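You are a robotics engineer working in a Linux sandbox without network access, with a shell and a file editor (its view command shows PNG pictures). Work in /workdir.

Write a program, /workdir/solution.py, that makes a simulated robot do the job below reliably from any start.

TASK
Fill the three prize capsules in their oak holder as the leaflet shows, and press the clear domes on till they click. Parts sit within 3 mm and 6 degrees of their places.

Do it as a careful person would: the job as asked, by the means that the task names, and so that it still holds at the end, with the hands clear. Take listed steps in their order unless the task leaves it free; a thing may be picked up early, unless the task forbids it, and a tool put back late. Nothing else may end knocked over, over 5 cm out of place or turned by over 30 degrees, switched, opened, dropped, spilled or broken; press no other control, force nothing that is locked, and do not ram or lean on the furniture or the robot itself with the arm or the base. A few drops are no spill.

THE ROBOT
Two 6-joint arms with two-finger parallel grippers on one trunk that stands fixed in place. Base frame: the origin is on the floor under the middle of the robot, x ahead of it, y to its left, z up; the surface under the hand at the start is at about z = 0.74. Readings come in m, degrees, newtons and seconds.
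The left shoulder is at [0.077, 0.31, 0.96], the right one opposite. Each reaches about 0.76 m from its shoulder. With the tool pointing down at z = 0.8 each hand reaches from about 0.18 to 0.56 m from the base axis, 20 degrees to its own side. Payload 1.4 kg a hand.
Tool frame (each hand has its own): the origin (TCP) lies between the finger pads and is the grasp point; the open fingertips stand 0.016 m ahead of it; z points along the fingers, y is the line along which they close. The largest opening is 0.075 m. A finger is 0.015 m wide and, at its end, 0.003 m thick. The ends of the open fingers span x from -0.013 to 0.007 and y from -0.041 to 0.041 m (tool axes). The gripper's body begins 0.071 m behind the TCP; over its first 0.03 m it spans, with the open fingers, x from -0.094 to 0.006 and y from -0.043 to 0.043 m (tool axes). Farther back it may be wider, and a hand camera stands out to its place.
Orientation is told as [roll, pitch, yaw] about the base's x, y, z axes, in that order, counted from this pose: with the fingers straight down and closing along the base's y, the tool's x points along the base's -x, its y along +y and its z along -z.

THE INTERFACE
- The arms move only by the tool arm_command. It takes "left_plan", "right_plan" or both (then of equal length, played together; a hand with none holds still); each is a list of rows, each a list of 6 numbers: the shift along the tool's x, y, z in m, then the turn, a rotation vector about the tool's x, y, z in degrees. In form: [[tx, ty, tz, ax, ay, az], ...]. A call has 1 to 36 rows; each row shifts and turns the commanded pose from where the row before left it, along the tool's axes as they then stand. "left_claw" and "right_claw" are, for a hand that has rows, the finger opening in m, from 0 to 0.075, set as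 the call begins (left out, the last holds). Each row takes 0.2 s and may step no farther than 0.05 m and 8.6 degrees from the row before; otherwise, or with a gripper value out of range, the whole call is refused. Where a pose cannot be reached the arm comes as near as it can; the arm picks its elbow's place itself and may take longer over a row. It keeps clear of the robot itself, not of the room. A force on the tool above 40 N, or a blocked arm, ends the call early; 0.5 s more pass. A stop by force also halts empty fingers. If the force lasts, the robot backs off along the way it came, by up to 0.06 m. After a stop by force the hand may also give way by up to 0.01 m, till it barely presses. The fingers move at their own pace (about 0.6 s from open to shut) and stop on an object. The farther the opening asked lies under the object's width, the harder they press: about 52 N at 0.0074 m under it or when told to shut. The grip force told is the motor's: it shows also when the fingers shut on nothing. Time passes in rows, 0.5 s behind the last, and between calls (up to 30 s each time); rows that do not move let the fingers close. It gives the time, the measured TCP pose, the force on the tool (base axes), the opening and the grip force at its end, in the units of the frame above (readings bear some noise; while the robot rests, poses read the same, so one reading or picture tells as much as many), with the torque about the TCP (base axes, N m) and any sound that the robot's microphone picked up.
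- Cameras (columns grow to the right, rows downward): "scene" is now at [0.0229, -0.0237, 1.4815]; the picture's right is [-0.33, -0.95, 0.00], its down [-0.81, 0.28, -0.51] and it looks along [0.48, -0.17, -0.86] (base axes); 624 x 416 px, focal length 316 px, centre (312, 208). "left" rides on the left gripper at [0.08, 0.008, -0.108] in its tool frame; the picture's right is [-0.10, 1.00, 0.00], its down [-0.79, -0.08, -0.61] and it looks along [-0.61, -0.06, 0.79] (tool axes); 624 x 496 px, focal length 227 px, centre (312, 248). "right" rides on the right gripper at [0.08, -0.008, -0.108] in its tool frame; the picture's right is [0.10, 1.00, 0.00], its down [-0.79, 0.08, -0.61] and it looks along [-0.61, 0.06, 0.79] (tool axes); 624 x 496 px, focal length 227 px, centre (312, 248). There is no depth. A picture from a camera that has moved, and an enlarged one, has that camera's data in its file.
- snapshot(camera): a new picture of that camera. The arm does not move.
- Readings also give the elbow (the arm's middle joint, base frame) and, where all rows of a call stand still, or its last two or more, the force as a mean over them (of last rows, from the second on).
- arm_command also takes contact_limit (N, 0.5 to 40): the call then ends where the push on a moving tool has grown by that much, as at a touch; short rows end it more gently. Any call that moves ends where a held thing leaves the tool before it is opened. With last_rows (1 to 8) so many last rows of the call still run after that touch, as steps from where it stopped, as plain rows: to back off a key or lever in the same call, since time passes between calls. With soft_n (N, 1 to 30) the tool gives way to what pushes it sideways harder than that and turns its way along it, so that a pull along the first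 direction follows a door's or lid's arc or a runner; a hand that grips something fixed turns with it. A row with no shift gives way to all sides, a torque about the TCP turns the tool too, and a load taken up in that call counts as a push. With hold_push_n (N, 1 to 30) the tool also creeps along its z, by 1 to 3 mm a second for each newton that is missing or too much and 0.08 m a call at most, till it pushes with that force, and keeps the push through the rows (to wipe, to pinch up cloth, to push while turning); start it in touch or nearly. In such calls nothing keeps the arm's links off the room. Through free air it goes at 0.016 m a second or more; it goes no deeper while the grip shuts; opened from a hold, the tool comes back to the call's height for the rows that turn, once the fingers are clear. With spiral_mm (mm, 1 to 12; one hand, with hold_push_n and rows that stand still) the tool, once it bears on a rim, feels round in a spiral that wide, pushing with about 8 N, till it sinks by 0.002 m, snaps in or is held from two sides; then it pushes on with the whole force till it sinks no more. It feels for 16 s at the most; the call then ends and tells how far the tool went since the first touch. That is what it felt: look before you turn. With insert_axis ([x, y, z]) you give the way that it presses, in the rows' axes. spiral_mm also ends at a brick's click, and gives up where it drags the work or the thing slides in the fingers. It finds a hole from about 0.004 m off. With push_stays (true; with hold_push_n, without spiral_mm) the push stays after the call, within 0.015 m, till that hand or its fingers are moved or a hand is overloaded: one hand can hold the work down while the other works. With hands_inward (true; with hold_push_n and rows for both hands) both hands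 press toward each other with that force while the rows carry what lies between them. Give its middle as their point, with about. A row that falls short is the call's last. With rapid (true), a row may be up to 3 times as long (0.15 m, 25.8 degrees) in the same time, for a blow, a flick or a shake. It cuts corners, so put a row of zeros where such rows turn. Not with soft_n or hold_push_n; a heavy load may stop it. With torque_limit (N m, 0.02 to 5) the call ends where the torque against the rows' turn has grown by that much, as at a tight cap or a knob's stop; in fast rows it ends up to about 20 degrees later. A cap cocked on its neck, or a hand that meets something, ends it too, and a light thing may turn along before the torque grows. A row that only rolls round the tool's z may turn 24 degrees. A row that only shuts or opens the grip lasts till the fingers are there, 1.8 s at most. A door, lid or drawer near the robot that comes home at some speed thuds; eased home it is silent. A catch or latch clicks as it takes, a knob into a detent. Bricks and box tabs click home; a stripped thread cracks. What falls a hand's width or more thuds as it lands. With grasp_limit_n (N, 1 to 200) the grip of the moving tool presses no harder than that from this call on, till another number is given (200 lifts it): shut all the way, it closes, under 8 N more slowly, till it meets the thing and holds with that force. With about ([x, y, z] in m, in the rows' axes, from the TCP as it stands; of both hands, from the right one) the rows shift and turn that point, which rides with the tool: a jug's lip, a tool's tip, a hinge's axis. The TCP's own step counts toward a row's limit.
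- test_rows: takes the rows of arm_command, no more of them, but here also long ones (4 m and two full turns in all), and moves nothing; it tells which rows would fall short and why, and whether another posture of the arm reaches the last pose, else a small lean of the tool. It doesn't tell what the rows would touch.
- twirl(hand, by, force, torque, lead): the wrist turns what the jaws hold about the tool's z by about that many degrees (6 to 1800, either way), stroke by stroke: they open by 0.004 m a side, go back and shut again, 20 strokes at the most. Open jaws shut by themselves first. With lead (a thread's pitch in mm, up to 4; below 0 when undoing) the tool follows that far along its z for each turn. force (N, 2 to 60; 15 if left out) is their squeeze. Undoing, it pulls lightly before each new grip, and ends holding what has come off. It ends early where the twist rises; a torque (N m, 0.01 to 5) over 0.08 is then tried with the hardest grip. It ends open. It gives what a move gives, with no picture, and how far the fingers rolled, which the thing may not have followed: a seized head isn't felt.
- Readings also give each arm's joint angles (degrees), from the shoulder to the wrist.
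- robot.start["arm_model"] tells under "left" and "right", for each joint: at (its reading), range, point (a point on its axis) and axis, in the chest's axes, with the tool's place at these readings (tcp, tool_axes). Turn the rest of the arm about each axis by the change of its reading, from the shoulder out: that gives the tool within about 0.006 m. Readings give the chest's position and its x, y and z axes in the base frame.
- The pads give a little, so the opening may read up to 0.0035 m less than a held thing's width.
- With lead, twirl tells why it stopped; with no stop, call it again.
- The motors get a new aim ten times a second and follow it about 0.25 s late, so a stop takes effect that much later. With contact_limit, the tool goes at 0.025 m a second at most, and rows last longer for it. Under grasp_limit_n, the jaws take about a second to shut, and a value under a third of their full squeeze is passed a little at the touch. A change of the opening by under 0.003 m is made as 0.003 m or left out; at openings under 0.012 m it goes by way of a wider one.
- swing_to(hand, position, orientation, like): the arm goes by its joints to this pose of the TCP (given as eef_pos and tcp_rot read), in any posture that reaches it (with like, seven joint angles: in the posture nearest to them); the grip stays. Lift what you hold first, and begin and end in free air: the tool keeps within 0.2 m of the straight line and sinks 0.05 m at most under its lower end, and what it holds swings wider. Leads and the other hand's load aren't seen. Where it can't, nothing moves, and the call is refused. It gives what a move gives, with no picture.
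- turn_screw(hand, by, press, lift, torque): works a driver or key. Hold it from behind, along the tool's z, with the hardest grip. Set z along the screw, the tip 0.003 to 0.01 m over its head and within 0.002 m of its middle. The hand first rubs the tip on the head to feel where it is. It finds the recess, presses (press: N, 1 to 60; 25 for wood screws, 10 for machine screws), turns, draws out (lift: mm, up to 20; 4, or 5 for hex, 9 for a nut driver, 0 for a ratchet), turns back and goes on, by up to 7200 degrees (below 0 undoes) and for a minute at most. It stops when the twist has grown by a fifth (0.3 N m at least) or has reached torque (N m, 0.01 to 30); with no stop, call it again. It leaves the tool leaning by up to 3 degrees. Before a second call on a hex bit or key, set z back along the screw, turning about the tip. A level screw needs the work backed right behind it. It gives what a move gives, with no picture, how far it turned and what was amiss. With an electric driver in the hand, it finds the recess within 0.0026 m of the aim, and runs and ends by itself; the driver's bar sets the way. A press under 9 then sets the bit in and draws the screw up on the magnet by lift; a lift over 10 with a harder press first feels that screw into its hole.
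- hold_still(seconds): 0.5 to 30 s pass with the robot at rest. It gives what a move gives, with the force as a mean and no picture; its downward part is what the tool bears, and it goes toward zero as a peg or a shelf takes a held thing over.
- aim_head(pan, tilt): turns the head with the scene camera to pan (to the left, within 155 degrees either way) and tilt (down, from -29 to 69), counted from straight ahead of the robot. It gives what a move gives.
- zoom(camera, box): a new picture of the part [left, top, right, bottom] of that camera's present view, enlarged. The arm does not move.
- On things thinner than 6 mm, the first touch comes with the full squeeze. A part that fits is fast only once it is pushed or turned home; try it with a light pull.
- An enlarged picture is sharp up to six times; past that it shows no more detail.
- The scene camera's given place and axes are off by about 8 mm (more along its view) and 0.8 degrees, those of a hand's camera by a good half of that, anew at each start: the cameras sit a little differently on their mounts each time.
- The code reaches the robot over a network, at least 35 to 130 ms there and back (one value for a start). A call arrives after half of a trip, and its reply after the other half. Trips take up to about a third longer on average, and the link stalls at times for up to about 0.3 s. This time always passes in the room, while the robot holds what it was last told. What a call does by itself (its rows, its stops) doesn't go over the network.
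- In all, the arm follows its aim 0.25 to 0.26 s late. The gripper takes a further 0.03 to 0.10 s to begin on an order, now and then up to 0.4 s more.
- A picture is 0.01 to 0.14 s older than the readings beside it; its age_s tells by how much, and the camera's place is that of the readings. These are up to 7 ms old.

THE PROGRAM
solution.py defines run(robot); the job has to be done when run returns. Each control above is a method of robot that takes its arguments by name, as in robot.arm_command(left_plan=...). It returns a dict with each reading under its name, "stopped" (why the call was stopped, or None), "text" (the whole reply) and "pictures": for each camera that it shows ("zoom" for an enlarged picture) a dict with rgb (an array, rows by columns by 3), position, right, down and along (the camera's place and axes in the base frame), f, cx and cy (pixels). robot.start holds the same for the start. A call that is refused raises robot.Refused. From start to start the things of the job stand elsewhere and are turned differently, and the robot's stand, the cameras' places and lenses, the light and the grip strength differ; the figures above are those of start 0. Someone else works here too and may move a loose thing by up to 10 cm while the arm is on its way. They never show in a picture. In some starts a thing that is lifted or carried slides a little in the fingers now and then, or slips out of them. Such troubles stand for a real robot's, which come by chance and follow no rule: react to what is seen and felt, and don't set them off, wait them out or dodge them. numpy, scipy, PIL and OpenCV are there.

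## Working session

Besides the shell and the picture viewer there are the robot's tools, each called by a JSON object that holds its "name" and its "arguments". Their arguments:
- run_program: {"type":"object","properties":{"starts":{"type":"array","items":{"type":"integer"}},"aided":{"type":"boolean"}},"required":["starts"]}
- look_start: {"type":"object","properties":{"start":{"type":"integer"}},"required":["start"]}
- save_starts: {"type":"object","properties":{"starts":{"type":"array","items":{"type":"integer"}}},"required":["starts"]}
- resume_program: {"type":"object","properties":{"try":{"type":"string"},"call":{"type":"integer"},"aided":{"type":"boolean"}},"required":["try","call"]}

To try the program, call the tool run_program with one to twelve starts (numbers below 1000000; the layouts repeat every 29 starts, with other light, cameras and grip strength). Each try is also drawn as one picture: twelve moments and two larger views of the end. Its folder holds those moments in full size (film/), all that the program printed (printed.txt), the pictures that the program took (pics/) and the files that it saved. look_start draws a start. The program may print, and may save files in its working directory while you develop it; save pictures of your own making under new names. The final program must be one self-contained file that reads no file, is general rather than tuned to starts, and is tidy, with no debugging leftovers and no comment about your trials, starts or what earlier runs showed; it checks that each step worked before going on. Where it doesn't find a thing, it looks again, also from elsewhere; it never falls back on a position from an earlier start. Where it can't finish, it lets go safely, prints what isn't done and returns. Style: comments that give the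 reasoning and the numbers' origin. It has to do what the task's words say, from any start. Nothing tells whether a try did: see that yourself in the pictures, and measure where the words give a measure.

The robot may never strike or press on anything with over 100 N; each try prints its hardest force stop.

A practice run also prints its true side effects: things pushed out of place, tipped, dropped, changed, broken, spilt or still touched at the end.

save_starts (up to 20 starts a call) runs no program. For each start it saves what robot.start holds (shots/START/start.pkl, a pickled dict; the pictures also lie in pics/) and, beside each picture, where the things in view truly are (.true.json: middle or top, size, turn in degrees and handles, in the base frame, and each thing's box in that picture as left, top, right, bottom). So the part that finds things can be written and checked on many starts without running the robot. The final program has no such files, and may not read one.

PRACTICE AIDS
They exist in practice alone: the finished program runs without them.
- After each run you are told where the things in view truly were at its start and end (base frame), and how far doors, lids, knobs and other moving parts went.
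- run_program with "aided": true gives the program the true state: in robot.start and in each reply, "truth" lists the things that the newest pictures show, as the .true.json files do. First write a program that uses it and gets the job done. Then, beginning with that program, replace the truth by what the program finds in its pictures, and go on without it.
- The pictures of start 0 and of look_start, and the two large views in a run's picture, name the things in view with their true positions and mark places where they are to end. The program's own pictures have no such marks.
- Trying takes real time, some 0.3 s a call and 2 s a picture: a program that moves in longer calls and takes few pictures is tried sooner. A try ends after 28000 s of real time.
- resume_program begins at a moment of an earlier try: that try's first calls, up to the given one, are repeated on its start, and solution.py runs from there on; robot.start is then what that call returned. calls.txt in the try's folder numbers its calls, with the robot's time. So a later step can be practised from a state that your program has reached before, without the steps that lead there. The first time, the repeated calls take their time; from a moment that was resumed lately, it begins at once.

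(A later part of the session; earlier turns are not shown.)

{"name": "run_program", "arguments": {"starts": [135,136,137,138,139,140,141,142,143,144]}}

```text
start 135: the program ran to its end; ended at 1720 s after 968 calls; force stops 1, the hardest at 40 N; side effects: none; picture: runs/070_start135/film.png
truly, at the start (base frame, m): capsule cup middle [0.549, 0.165, 0.754], turned 165.0 degrees; puffy star charm middle [0.371, -0.087, 0.746], turned -75.0 degrees; capsule cup middle [0.323, 0.068, 0.754], turned 99.0 degrees; puffy heart charm middle [0.513, 0.101, 0.746], turned 107.0 degrees; capsule cup middle [0.528, -0.076, 0.754], turned 120.0 degrees; puffy flower charm middle [0.587, 0.069, 0.746], turned 91.0 degrees; capsule dome middle [0.296, -0.083, 0.754], turned 141.0 degrees; capsule dome middle [0.586, -0.269, 0.754], turned 178.0 degrees; capsule dome middle [0.56, -0.184, 0.754], turned 63.0 degrees; puffy butterfly charm middle [0.551, -0.01, 0.746], turned -78.0 degrees; dispenser tube middle [0.505, 0.395, 0.781], turned -90.0 degrees; gumball bead middle [0.425, 0.445, 0.764], turned -90.0 degrees; gumball bead middle [0.425, 0.495, 0.764], turned -90.0 degrees
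truly, at the end (base frame, m): capsule cup middle [0.46, 0.095, 0.765], turned 156.0 degrees; puffy star charm middle [0.463, 0.096, 0.76], turned -90.0 degrees; capsule cup middle [0.461, 0.02, 0.765], turned 39.0 degrees; puffy heart charm middle [0.46, 0.021, 0.76], turned -91.0 degrees; capsule cup middle [0.46, -0.055, 0.765], turned 49.0 degrees; puffy flower charm middle [0.461, -0.054, 0.76], turned -90.0 degrees; capsule dome middle [0.46, 0.095, 0.787], turned -175.0 degrees; capsule dome middle [0.46, -0.055, 0.787], turned -157.0 degrees; capsule dome middle [0.461, 0.02, 0.787], turned 86.0 degrees; gumball bead middle [0.425, 0.495, 0.764], turned -90.0 degrees; gumball bead middle [0.425, 0.545, 0.764], turned -90.0 degrees; gumball bead middle [0.425, 0.445, 0.764], turned -90.0 degrees; bead rest middle [0.425, 0.495, 0.747], turned -90.0 degrees; dispenser tube middle [0.505, 0.395, 0.781], turned -90.0 degrees; catch cup middle [0.505, 0.545, 0.749], turned -90.0 degrees; dispenser lid middle [0.505, 0.47, 0.746], turned -90.0 degrees
Trying again: the right arm was stopped: stopped in row 4 (right hand): the force on the tool passed its limit at 40 N (the readings are from after the stop); the commanded pose is now the measured one
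Done: three capsules filled and clicked shut.

start 136: the program ran to its end; ended at 1101 s after 612 calls; force stops 0; side effects: none; picture: runs/070_start136/film.png
truly, at the start (base frame, m): capsule cup middle [0.471, 0.274, 0.754], turned 102.0 degrees; puffy star charm middle [0.56, 0.185, 0.746], turned -26.0 degrees; capsule cup middle [0.391, 0.23, 0.754], turned -76.0 degrees; puffy heart charm middle [0.512, 0.331, 0.746], turned -80.0 degrees; capsule cup middle [0.371, 0.064, 0.754], turned -58.0 degrees; puffy flower charm middle [0.62, 0.348, 0.746], turned -141.0 degrees; capsule dome middle [0.546, -0.019, 0.754], turned -56.0 degrees; capsule dome middle [0.55, -0.14, 0.754], turned 110.0 degrees; capsule dome middle [0.627, 0.199, 0.754], turned -61.0 degrees; dispenser tube middle [0.505, 0.495, 0.781], turned -90.0 degrees; gumball bead middle [0.425, 0.545, 0.764], turned -90.0 degrees; puffy butterfly charm middle [0.551, 0.09, 0.746], turned -78.0 degrees; gumball bead middle [0.425, 0.595, 0.764], turned -90.0 degrees; bead rest middle [0.425, 0.595, 0.747], turned -90.0 degrees; dispenser lid middle [0.505, 0.57, 0.746], turned -90.0 degrees; gumball bead middle [0.425, 0.645, 0.764], turned -90.0 degrees
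truly, at the end (base frame, m): capsule cup middle [0.461, 0.194, 0.765], turned 151.0 degrees; puffy star charm middle [0.462, 0.194, 0.76], turned -91.0 degrees; capsule cup middle [0.459, 0.12, 0.765], turned -93.0 degrees; puffy heart charm middle [0.456, 0.12, 0.76], turned -88.0 degrees; capsule cup middle [0.46, 0.045, 0.765], turned -44.0 degrees; puffy flower charm middle [0.46, 0.048, 0.76], turned -88.0 degrees; capsule dome middle [0.459, 0.12, 0.787], turned -37.0 degrees; capsule dome middle [0.46, 0.045, 0.787], turned 133.0 degrees; capsule dome middle [0.461, 0.194, 0.787], turned -76.0 degrees; gumball bead middle [0.425, 0.545, 0.764], turned -90.0 degrees; gumball bead middle [0.425, 0.595, 0.764], turned -90.0 degrees; bead rest middle [0.425, 0.595, 0.747], turned -90.0 degrees; gumball bead middle [0.425, 0.645, 0.764], turned -90.0 degrees; dispenser tube middle [0.505, 0.495, 0.781], turned -90.0 degrees; dispenser lid middle [0.505, 0.57, 0.746], turned -90.0 degrees; catch cup middle [0.505, 0.645, 0.749], turned -90.0 degrees
Not done: the heart shows 3.8 mm off its place.

start 137: the program ran to its end; ended at 2402 s after 1267 calls; force stops 0; side effects: none; picture: runs/070_start137/film.png
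truly, at the start (base frame, m): capsule cup middle [0.545, 0.053, 0.754], turned -8.0 degrees; capsule cup middle [0.532, 0.146, 0.754], turned -133.0 degrees; puffy heart charm middle [0.603, 0.009, 0.746], turned 55.0 degrees; capsule cup middle [0.336, -0.026, 0.754], turned 122.0 degrees; puffy flower charm middle [0.574, 0.322, 0.746], turned 140.0 degrees; capsule dome middle [0.565, -0.102, 0.754], turned -1.0 degrees; capsule dome middle [0.316, -0.115, 0.754], turned -135.0 degrees; capsule dome middle [0.487, -0.155, 0.754], turned -107.0 degrees; gumball bead middle [0.425, 0.445, 0.764], turned -90.0 degrees; gumball bead middle [0.425, 0.495, 0.764], turned -90.0 degrees; gumball bead middle [0.425, 0.545, 0.764], turned -90.0 degrees; bead rest middle [0.425, 0.495, 0.747], turned -90.0 degrees; dispenser tube middle [0.505, 0.395, 0.781], turned -90.0 degrees; dispenser lid middle [0.505, 0.47, 0.746], turned -90.0 degrees; catch cup middle [0.505, 0.545, 0.749], turned -90.0 degrees; puffy butterfly charm middle [0.551, -0.01, 0.746], turned -78.0 degrees
truly, at the end (base frame, m): capsule cup middle [0.461, 0.095, 0.765], turned -89.0 degrees; capsule cup middle [0.46, 0.019, 0.765], turned 145.0 degrees; puffy heart charm middle [0.46, 0.02, 0.76], turned -90.0 degrees; capsule cup middle [0.46, -0.055, 0.765], turned -132.0 degrees; puffy flower charm middle [0.46, -0.054, 0.76], turned -89.0 degrees; capsule dome middle [0.46, -0.055, 0.787], turned 13.0 degrees; capsule dome middle [0.461, 0.095, 0.787], turned -103.0 degrees; capsule dome middle [0.46, 0.019, 0.787], turned -91.0 degrees; gumball bead middle [0.425, 0.545, 0.764], turned -90.0 degrees; gumball bead middle [0.425, 0.495, 0.764], turned -90.0 degrees; gumball bead middle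 [0.425, 0.445, 0.764], turned -90.0 degrees; bead rest middle [0.425, 0.495, 0.747], turned -90.0 degrees; dispenser tube middle [0.505, 0.395, 0.781], turned -90.0 degrees; catch cup middle [0.505, 0.545, 0.749], turned -90.0 degrees; dispenser lid middle [0.505, 0.47, 0.746], turned -90.0 degrees
Done: three capsules filled and clicked shut.

start 138: the program ran to its end; ended at 1489 s after 797 calls; force stops 0; side effects: none; picture: runs/070_start138/film.png
truly, at the start (base frame, m): capsule cup middle [0.616, -0.007, 0.754], turned 144.0 degrees; puffy star charm middle [0.378, -0.113, 0.746], turned 82.0 degrees; capsule cup middle [0.585, 0.315, 0.754], turned 63.0 degrees; puffy heart charm middle [0.41, 0.068, 0.746], turned -58.0 degrees; capsule cup middle [0.448, 0.223, 0.754], turned 9.0 degrees; puffy flower charm middle [0.521, 0.111, 0.746], turned 1.0 degrees; capsule dome middle [0.547, -0.324, 0.754], turned -46.0 degrees; capsule dome middle [0.482, -0.158, 0.754], turned -6.0 degrees; capsule dome middle [0.606, -0.173, 0.754], turned -25.0 degrees; dispenser tube middle [0.505, 0.395, 0.781], turned -90.0 degrees; gumball bead middle [0.425, 0.445, 0.764], turned -90.0 degrees; puffy butterfly charm middle [0.551, -0.01, 0.746], turned -78.0 degrees; gumball bead middle [0.425, 0.495, 0.764], turned -90.0 degrees; bead rest middle [0.425, 0.495, 0.747], turned -90.0 degrees; dispenser lid middle [0.505, 0.47, 0.746], turned -90.0 degrees; gumball bead middle [0.425, 0.545, 0.764], turned -90.0 degrees
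truly, at the end (base frame, m): capsule cup middle [0.46, 0.095, 0.765], turned -154.0 degrees; puffy star charm middle [0.462, 0.095, 0.76], turned -89.0 degrees; capsule cup middle [0.461, 0.02, 0.765], turned 22.0 degrees; puffy heart charm middle [0.461, 0.021, 0.76], turned -90.0 degrees; capsule cup middle [0.46, -0.055, 0.765], turned -15.0 degrees; puffy flower charm middle [0.46, -0.054, 0.76], turned -88.0 degrees; capsule dome middle [0.46, 0.095, 0.787], turned 0.0 degrees; capsule dome middle [0.461, 0.02, 0.787], turned 13.0 degrees; capsule dome middle [0.46, -0.055, 0.787], turned 17.0 degrees; gumball bead middle [0.425, 0.545, 0.764], turned -90.0 degrees; gumball bead middle [0.425, 0.495, 0.764], turned -90.0 degrees; gumball bead middle [0.425, 0.445, 0.764], turned -90.0 degrees; bead rest middle [0.425, 0.495, 0.747], turned -90.0 degrees; dispenser tube middle [0.505, 0.395, 0.781], turned -90.0 degrees; catch cup middle [0.505, 0.545, 0.749], turned -90.0 degrees; dispenser lid middle [0.505, 0.47, 0.746], turned -90.0 degrees
Done: three capsules filled and clicked shut.

start 139: the program ran to its end; ended at 1508 s after 777 calls; force stops 0; side effects: none; picture: runs/070_start139/film.png
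truly, at the start (base frame, m): capsule cup middle [0.546, 0.274, 0.754], turned -63.0 degrees; puffy star charm middle [0.655, -0.207, 0.746], turned 99.0 degrees; capsule cup middle [0.395, 0.252, 0.754], turned -146.0 degrees; puffy heart charm middle [0.61, 0.1, 0.746], turned -13.0 degrees; capsule cup middle [0.393, 0.047, 0.754], turned 153.0 degrees; puffy flower charm middle [0.565, 0.132, 0.746], turned -7.0 degrees; capsule dome middle [0.668, -0.006, 0.754], turned 129.0 degrees; capsule dome middle [0.469, -0.087, 0.754], turned 94.0 degrees; capsule dome middle [0.565, -0.134, 0.754], turned -173.0 degrees; dispenser tube middle [0.555, 0.445, 0.781], turned -90.0 degrees; gumball bead middle [0.475, 0.495, 0.764], turned -90.0 degrees; gumball bead middle [0.475, 0.545, 0.764], turned -90.0 degrees; puffy butterfly charm middle [0.601, 0.04, 0.746], turned -78.0 degrees; bead rest middle [0.475, 0.545, 0.747], turned -90.0 degrees; dispenser lid middle [0.555, 0.52, 0.746], turned -90.0 degrees; gumball bead middle [0.475, 0.595, 0.764], turned -90.0 degrees
truly, at the end (base frame, m): capsule cup middle [0.51, 0.145, 0.765], turned -73.0 degrees; puffy star charm middle [0.511, 0.146, 0.76], turned -90.0 degrees; capsule cup middle [0.51, 0.07, 0.765], turned -164.0 degrees; puffy heart charm middle [0.511, 0.07, 0.76], turned -89.0 degrees; capsule cup middle [0.511, -0.005, 0.765], turned 131.0 degrees; puffy flower charm middle [0.511, -0.004, 0.76], turned -90.0 degrees; capsule dome middle [0.511, -0.005, 0.787], turned 124.0 degrees; capsule dome middle [0.51, 0.145, 0.787], turned 119.0 degrees; capsule dome middle [0.51, 0.07, 0.787], turned -152.0 degrees; gumball bead middle [0.475, 0.545, 0.764], turned -90.0 degrees; gumball bead middle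 [0.475, 0.495, 0.764], turned -90.0 degrees; gumball bead middle [0.475, 0.595, 0.764], turned -90.0 degrees; bead rest middle [0.475, 0.545, 0.747], turned -90.0 degrees; dispenser tube middle [0.555, 0.445, 0.781], turned -90.0 degrees; dispenser lid middle [0.555, 0.52, 0.746], turned -90.0 degrees; catch cup middle [0.555, 0.595, 0.749], turned -90.0 degrees
Done: three capsules filled and clicked shut.

start 140: the program ran to its end; ended at 1192 s after 668 calls; force stops 0; side effects: none; picture: runs/070_start140/film.png
truly, at the start (base frame, m): capsule cup middle [0.505, 0.352, 0.754], turned 139.0 degrees; puffy star charm middle [0.607, 0.18, 0.746], turned -168.0 degrees; capsule cup middle [0.387, 0.04, 0.754], turned 42.0 degrees; puffy heart charm middle [0.527, 0.034, 0.746], turned -132.0 degrees; capsule cup middle [0.316, 0.143, 0.754], turned -69.0 degrees; puffy flower charm middle [0.602, 0.223, 0.746], turned -179.0 degrees; capsule dome middle [0.421, -0.193, 0.754], turned -164.0 degrees; capsule dome middle [0.315, 0.008, 0.754], turned 176.0 degrees; capsule dome middle [0.501, -0.207, 0.754], turned -29.0 degrees; puffy butterfly charm middle [0.551, 0.09, 0.746], turned -78.0 degrees; dispenser tube middle [0.505, 0.495, 0.781], turned -90.0 degrees; gumball bead middle [0.425, 0.545, 0.764], turned -90.0 degrees; gumball bead middle [0.425, 0.595, 0.764], turned -90.0 degrees; capsule leaflet middle [0.75, 0.18, 0.873], turned -91.0 degrees; bead rest middle [0.425, 0.595, 0.747], turned -90.0 degrees; dispenser lid middle [0.505, 0.57, 0.746], turned -90.0 degrees
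truly, at the end (base frame, m): capsule cup middle [0.459, 0.195, 0.765], turned 150.0 degrees; puffy star charm middle [0.46, 0.195, 0.76], turned -91.0 degrees; capsule cup middle [0.459, 0.12, 0.765], turned 48.0 degrees; puffy heart charm middle [0.461, 0.12, 0.76], turned -90.0 degrees; capsule cup middle [0.461, 0.045, 0.765], turned -46.0 degrees; puffy flower charm middle [0.46, 0.046, 0.76], turned -90.0 degrees; capsule dome middle [0.461, 0.045, 0.787], turned -140.0 degrees; capsule dome middle [0.459, 0.195, 0.787], turned -148.0 degrees; capsule dome middle [0.459, 0.12, 0.787], turned 6.0 degrees; gumball bead middle [0.425, 0.545, 0.764], turned -90.0 degrees; gumball bead middle [0.425, 0.595, 0.764], turned -90.0 degrees; bead rest middle [0.425, 0.595, 0.747], turned -90.0 degrees; gumball bead middle [0.425, 0.645, 0.764], turned -90.0 degrees; dispenser tube middle [0.505, 0.495, 0.781], turned -90.0 degrees; dispenser lid middle [0.505, 0.57, 0.746], turned -90.0 degrees; catch cup middle [0.505, 0.645, 0.749], turned -90.0 degrees
Done: three capsules filled and clicked shut.

start 141: the program ran to its end; ended at 1274 s after 703 calls; force stops 0; side effects: none; picture: runs/070_start141/film.png
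truly, at the start (base frame, m): capsule cup middle [0.362, 0.215, 0.754], turned -111.0 degrees; puffy star charm middle [0.382, -0.144, 0.746], turned 42.0 degrees; capsule cup middle [0.573, 0.048, 0.754], turned 78.0 degrees; puffy heart charm middle [0.336, 0.073, 0.746], turned -67.0 degrees; capsule cup middle [0.576, -0.022, 0.754], turned -71.0 degrees; puffy flower charm middle [0.6, -0.15, 0.746], turned -90.0 degrees; capsule dome middle [0.593, -0.384, 0.754], turned 56.0 degrees; capsule dome middle [0.355, -0.343, 0.754], turned 156.0 degrees; capsule dome middle [0.575, -0.299, 0.754], turned -154.0 degrees; puffy butterfly charm middle [0.551, -0.11, 0.746], turned -78.0 degrees; dispenser tube middle [0.505, 0.295, 0.781], turned -90.0 degrees; gumball bead middle [0.425, 0.345, 0.764], turned -90.0 degrees; gumball bead middle [0.425, 0.395, 0.764], turned -90.0 degrees; bead rest middle [0.425, 0.395, 0.747], turned -90.0 degrees; dispenser lid middle [0.505, 0.37, 0.746], turned -90.0 degrees
truly, at the end (base frame, m): capsule cup middle [0.459, -0.006, 0.765], turned -154.0 degrees; puffy star charm middle [0.461, -0.005, 0.76], turned -88.0 degrees; capsule cup middle [0.46, -0.079, 0.765], turned 60.0 degrees; puffy heart charm middle [0.461, -0.079, 0.76], turned -90.0 degrees; capsule cup middle [0.459, -0.155, 0.765], turned 49.0 degrees; puffy flower charm middle [0.459, -0.154, 0.76], turned -90.0 degrees; capsule dome middle [0.46, -0.079, 0.787], turned 84.0 degrees; capsule dome middle [0.459, -0.155, 0.787], turned -173.0 degrees; capsule dome middle [0.459, -0.006, 0.787], turned -117.0 degrees; gumball bead middle [0.425, 0.445, 0.764], turned -90.0 degrees; gumball bead middle [0.425, 0.395, 0.764], turned -90.0 degrees; bead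 rest middle [0.425, 0.395, 0.747], turned -90.0 degrees; gumball bead middle [0.425, 0.345, 0.764], turned -90.0 degrees; catch cup middle [0.505, 0.445, 0.749], turned -90.0 degrees; dispenser lid middle [0.505, 0.37, 0.746], turned -90.0 degrees; dispenser tube middle [0.505, 0.295, 0.781], turned -90.0 degrees
Done: three capsules filled and clicked shut.

start 142: the program ran to its end; ended at 1621 s after 865 calls; force stops 0; side effects: none; picture: runs/070_start142/film.png
truly, at the start (base frame, m): capsule cup middle [0.57, 0.242, 0.754], turned 72.0 degrees; puffy star charm middle [0.652, 0.075, 0.746], turned 63.0 degrees; capsule cup middle [0.37, 0.153, 0.754], turned -79.0 degrees; puffy heart charm middle [0.621, -0.225, 0.746], turned -75.0 degrees; capsule cup middle [0.422, 0.26, 0.754], turned 54.0 degrees; puffy flower charm middle [0.551, 0.16, 0.746], turned 122.0 degrees; capsule dome middle [0.462, -0.143, 0.754], turned -119.0 degrees; capsule dome middle [0.399, -0.334, 0.754], turned 51.0 degrees; capsule dome middle [0.586, -0.073, 0.754], turned -180.0 degrees; gumball bead middle [0.475, 0.445, 0.764], turned -90.0 degrees; dispenser tube middle [0.555, 0.395, 0.781], turned -90.0 degrees; gumball bead middle [0.475, 0.495, 0.764], turned -90.0 degrees; bead rest middle [0.475, 0.495, 0.747], turned -90.0 degrees; dispenser lid middle [0.555, 0.47, 0.746], turned -90.0 degrees; gumball bead middle [0.475, 0.545, 0.764], turned -90.0 degrees; puffy butterfly charm middle [0.601, -0.01, 0.746], turned -78.0 degrees
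truly, at the end (base frame, m): capsule cup middle [0.51, 0.094, 0.765], turned -26.0 degrees; puffy star charm middle [0.512, 0.094, 0.76], turned -93.0 degrees; capsule cup middle [0.511, 0.02, 0.765], turned -90.0 degrees; puffy heart charm middle [0.511, 0.021, 0.76], turned -91.0 degrees; capsule cup middle [0.509, -0.055, 0.765], turned 113.0 degrees; puffy flower charm middle [0.51, -0.054, 0.76], turned -90.0 degrees; capsule dome middle [0.511, 0.02, 0.787], turned -106.0 degrees; capsule dome middle [0.509, -0.055, 0.787], turned 84.0 degrees; capsule dome middle [0.51, 0.094, 0.787], turned -153.0 degrees; gumball bead middle [0.475, 0.495, 0.764], turned -90.0 degrees; gumball bead middle [0.475, 0.545, 0.764], turned -90.0 degrees; gumball bead middle [0.475, 0.445, 0.764], turned -90.0 degrees; bead rest middle [0.475, 0.495, 0.747], turned -90.0 degrees; dispenser tube middle [0.555, 0.395, 0.781], turned -90.0 degrees; dispenser lid middle [0.555, 0.47, 0.746], turned -90.0 degrees; catch cup middle [0.555, 0.545, 0.749], turned -90.0 degrees
Done: three capsules filled and clicked shut.

start 143: the program ran to its end; ended at 1359 s after 757 calls; force stops 0; side effects: none; picture: runs/070_start143/film.png
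truly, at the start (base frame, m): capsule cup middle [0.335, 0.21, 0.754], turned -143.0 degrees; puffy star charm middle [0.576, -0.055, 0.746], turned 34.0 degrees; capsule cup middle [0.427, 0.149, 0.754], turned 23.0 degrees; puffy heart charm middle [0.594, 0.01, 0.746], turned 149.0 degrees; capsule cup middle [0.629, -0.115, 0.754], turned -97.0 degrees; puffy flower charm middle [0.517, 0.023, 0.746], turned -105.0 degrees; capsule dome middle [0.532, -0.257, 0.754], turned -168.0 degrees; capsule dome middle [0.366, -0.13, 0.754], turned -125.0 degrees; capsule dome middle [0.388, -0.216, 0.754], turned 82.0 degrees; dispenser tube middle [0.505, 0.295, 0.781], turned -90.0 degrees; gumball bead middle [0.425, 0.345, 0.764], turned -90.0 degrees; gumball bead middle [0.425, 0.395, 0.764], turned -90.0 degrees; puffy butterfly charm middle [0.551, -0.11, 0.746], turned -78.0 degrees; bead rest middle [0.425, 0.395, 0.747], turned -90.0 degrees; dispenser lid middle [0.505, 0.37, 0.746], turned -90.0 degrees; gumball bead middle [0.425, 0.445, 0.764], turned -90.0 degrees
truly, at the end (base frame, m): capsule cup middle [0.459, -0.005, 0.765], turned 125.0 degrees; capsule cup middle [0.46, -0.08, 0.765], turned 50.0 degrees; puffy heart charm middle [0.461, -0.08, 0.76], turned -89.0 degrees; capsule cup middle [0.459, -0.155, 0.765], turned -83.0 degrees; puffy flower charm middle [0.459, -0.154, 0.76], turned -90.0 degrees; capsule dome middle [0.459, -0.005, 0.787], turned -136.0 degrees; capsule dome middle [0.46, -0.08, 0.787], turned -127.0 degrees; capsule dome middle [0.459, -0.155, 0.787], turned 88.0 degrees; gumball bead middle [0.425, 0.445, 0.764], turned -90.0 degrees; gumball bead middle [0.425, 0.395, 0.764], turned -90.0 degrees; bead rest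 middle [0.425, 0.395, 0.747], turned -90.0 degrees; gumball bead middle [0.425, 0.345, 0.764], turned -90.0 degrees; catch cup middle [0.505, 0.445, 0.749], turned -90.0 degrees; dispenser lid middle [0.505, 0.37, 0.746], turned -90.0 degrees; dispenser tube middle [0.505, 0.295, 0.781], turned -90.0 degrees
Done: three capsules filled and clicked shut.

start 144: the program ran to its end; ended at 1974 s after 1115 calls; force stops 0; side effects: none; picture: runs/070_start144/film.png
truly, at the start (base frame, m): capsule cup middle [0.359, 0.246, 0.754], turned -19.0 degrees; puffy star charm middle [0.42, 0.209, 0.746], turned 81.0 degrees; capsule cup middle [0.374, 0.128, 0.754], turned 146.0 degrees; puffy heart charm middle [0.459, 0.265, 0.746], turned 122.0 degrees; capsule cup middle [0.566, 0.398, 0.754], turned 96.0 degrees; puffy flower charm middle [0.507, 0.355, 0.746], turned 84.0 degrees; capsule dome middle [0.416, -0.145, 0.754], turned -15.0 degrees; capsule dome middle [0.548, 0.111, 0.754], turned 30.0 degrees; capsule dome middle [0.514, -0.116, 0.754], turned -111.0 degrees; dispenser tube middle [0.505, 0.445, 0.781], turned -90.0 degrees; gumball bead middle [0.425, 0.495, 0.764], turned -90.0 degrees; puffy butterfly charm middle [0.551, 0.04, 0.746], turned -78.0 degrees; gumball bead middle [0.425, 0.545, 0.764], turned -90.0 degrees; bead rest middle [0.425, 0.545, 0.747], turned -90.0 degrees; dispenser lid middle [0.505, 0.52, 0.746], turned -90.0 degrees; gumball bead middle [0.425, 0.595, 0.764], turned -90.0 degrees
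truly, at the end (base frame, m): capsule cup middle [0.459, 0.145, 0.765], turned 59.0 degrees; puffy star charm middle [0.46, 0.147, 0.76], turned -87.0 degrees; capsule cup middle [0.459, 0.07, 0.765], turned 103.0 degrees; puffy heart charm middle [0.459, 0.07, 0.76], turned -90.0 degrees; capsule cup middle [0.46, -0.004, 0.765], turned 57.0 degrees; puffy flower charm middle [0.459, -0.004, 0.76], turned -91.0 degrees; capsule dome middle [0.46, -0.004, 0.787], turned -4.0 degrees; capsule dome middle [0.459, 0.145, 0.787], turned 31.0 degrees; capsule dome middle [0.459, 0.07, 0.787], turned -89.0 degrees; gumball bead middle [0.425, 0.545, 0.764], turned -90.0 degrees; gumball bead middle [0.425, 0.495, 0.764], turned -90.0 degrees; gumball bead middle [0.425, 0.595, 0.764], turned -90.0 degrees; bead rest middle [0.425, 0.545, 0.747], turned -90.0 degrees; dispenser tube middle [0.505, 0.445, 0.781], turned -90.0 degrees; dispenser lid middle [0.505, 0.52, 0.746], turned -90.0 degrees; catch cup middle [0.505, 0.595, 0.749], turned -90.0 degrees
Done: three capsules filled and clicked shut.
```

```bash
cd /workdir; ls runs/070_start136 runs/070_start136/film; ls runs/070_start136/pics | wc -l; tail -150 runs/070_start136/calls.txt | cut -c1-220 | head -150
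```

```text
runs/070_start136:
calls.txt
film
film.png
pics
printed.txt
solution.py

runs/070_start136/film:
00_0s.png
01_35s.png
02_87s.png
03_130s.png
04_181s.png
05_264s.png
06_369s.png
07_510s.png
08_700s.png
09_826s.png
10_970s.png
11_1101s.png
372
463 815.1 s arm_command
464 815.1 s zoom
465 815.4 s zoom
466 815.4 s zoom
467 825.7 s arm_command
468 827.6 s arm_command
469 828.7 s hold_still
470 828.7 s zoom
471 831.2 s arm_command
472 833.4 s arm_command
473 835.0 s arm_command
474 837.9 s arm_command
475 839.9 s arm_command
476 841.9 s arm_command
477 843.2 s arm_command
478 846.8 s arm_command
479 847.9 s hold_still
480 847.9 s zoom
481 848.6 s zoom
482 851.2 s arm_command
483 852.8 s arm_command
484 853.9 s hold_still
485 853.9 s zoom
486 856.5 s arm_command
487 857.9 s arm_command
488 859.2 s arm_command
489 860.6 s arm_command
490 862.0 s arm_command
491 863.3 s arm_command
492 864.9 s arm_command
493 866.9 s arm_command
494 868.6 s arm_command
495 875.0 s arm_command
496 875.1 s zoom
497 875.1 s zoom
498 875.2 s zoom
499 877.2 s zoom
500 884.8 s arm_command
501 885.8 s hold_still
502 885.9 s zoom
503 886.6 s zoom
504 888.9 s arm_command
505 890.0 s hold_still
506 890.0 s zoom
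507 892.3 s arm_command
508 894.5 s arm_command
509 896.2 s arm_command
510 897.6 s arm_command
511 899.0 s arm_command
512 900.3 s arm_command
513 901.7 s arm_command
514 903.0 s arm_command
515 904.4 s arm_command
516 905.8 s arm_command
517 907.1 s arm_command
518 908.5 s arm_command
519 911.5 s arm_command
520 913.4 s arm_command
521 915.6 s arm_command
522 918.2 s arm_command
523 919.9 s arm_command
524 921.9 s arm_command
525 923.4 s arm_command
526 926.6 s arm_command
527 928.2 s arm_command
528 930.1 s arm_command
529 931.9 s arm_command
530 938.5 s arm_command
531 938.5 s zoom
532 938.6 s zoom
533 938.7 s zoom
534 940.7 s zoom
535 948.3 s arm_command
536 949.3 s hold_still
537 949.4 s zoom
538 950.1 s zoom
539 952.0 s arm_command
540 959.4 s arm_command
541 959.5 s zoom
542 959.5 s zoom
543 959.6 s zoom
544 959.9 s zoom
545 959.9 s zoom
546 969.4 s arm_command
547 970.4 s hold_still
548 970.5 s zoom
549 972.5 s arm_command
550 973.8 s arm_command
551 975.2 s arm_command
552 976.5 s arm_command
553 978.7 s arm_command
554 980.5 s arm_command
555 981.8 s arm_command
556 984.8 s arm_command
557 986.8 s arm_command
558 988.7 s arm_command
559 992.5 s arm_command
560 993.6 s hold_still
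561 993.6 s zoom
562 994.3 s zoom
563 996.9 s arm_command
564 998.3 s arm_command
565 999.4 s hold_still
566 999.4 s zoom
567 1001.9 s arm_command
568 1003.4 s arm_command
569 1005.4 s arm_command
570 1007.2 s arm_command
571 1015.0 s arm_command
572 1016.3 s arm_command
573 1016.4 s zoom
574 1016.4 s zoom
575 1016.5 s zoom
576 1018.4 s zoom
577 1026.4 s arm_command
578 1027.6 s arm_command
579 1028.6 s hold_still
580 1028.7 s zoom
581 1030.6 s zoom
582 1035.2 s arm_command
583 1036.2 s hold_still
584 1036.3 s zoom
585 1039.0 s arm_command
586 1041.2 s arm_command
587 1042.9 s arm_command
588 1044.3 s arm_command
589 1047.5 s arm_command
590 1049.4 s arm_command
591 1051.6 s arm_command
592 1053.8 s arm_command
593 1055.9 s arm_command
594 1057.7 s arm_command
595 1059.5 s arm_command
596 1062.6 s arm_command
597 1064.2 s arm_command
598 1066.1 s arm_command
599 1067.9 s arm_command
600 1075.3 s arm_command
601 1075.3 s zoom
602 1075.4 s zoom
603 1075.5 s zoom
604 1077.5 s zoom
605 1085.5 s arm_command
606 1086.7 s arm_command
607 1087.7 s hold_still
608 1087.8 s zoom
609 1089.8 s zoom
610 1091.8 s arm_command
611 1099.5 s arm_command
612 1100.7 s arm_command
```

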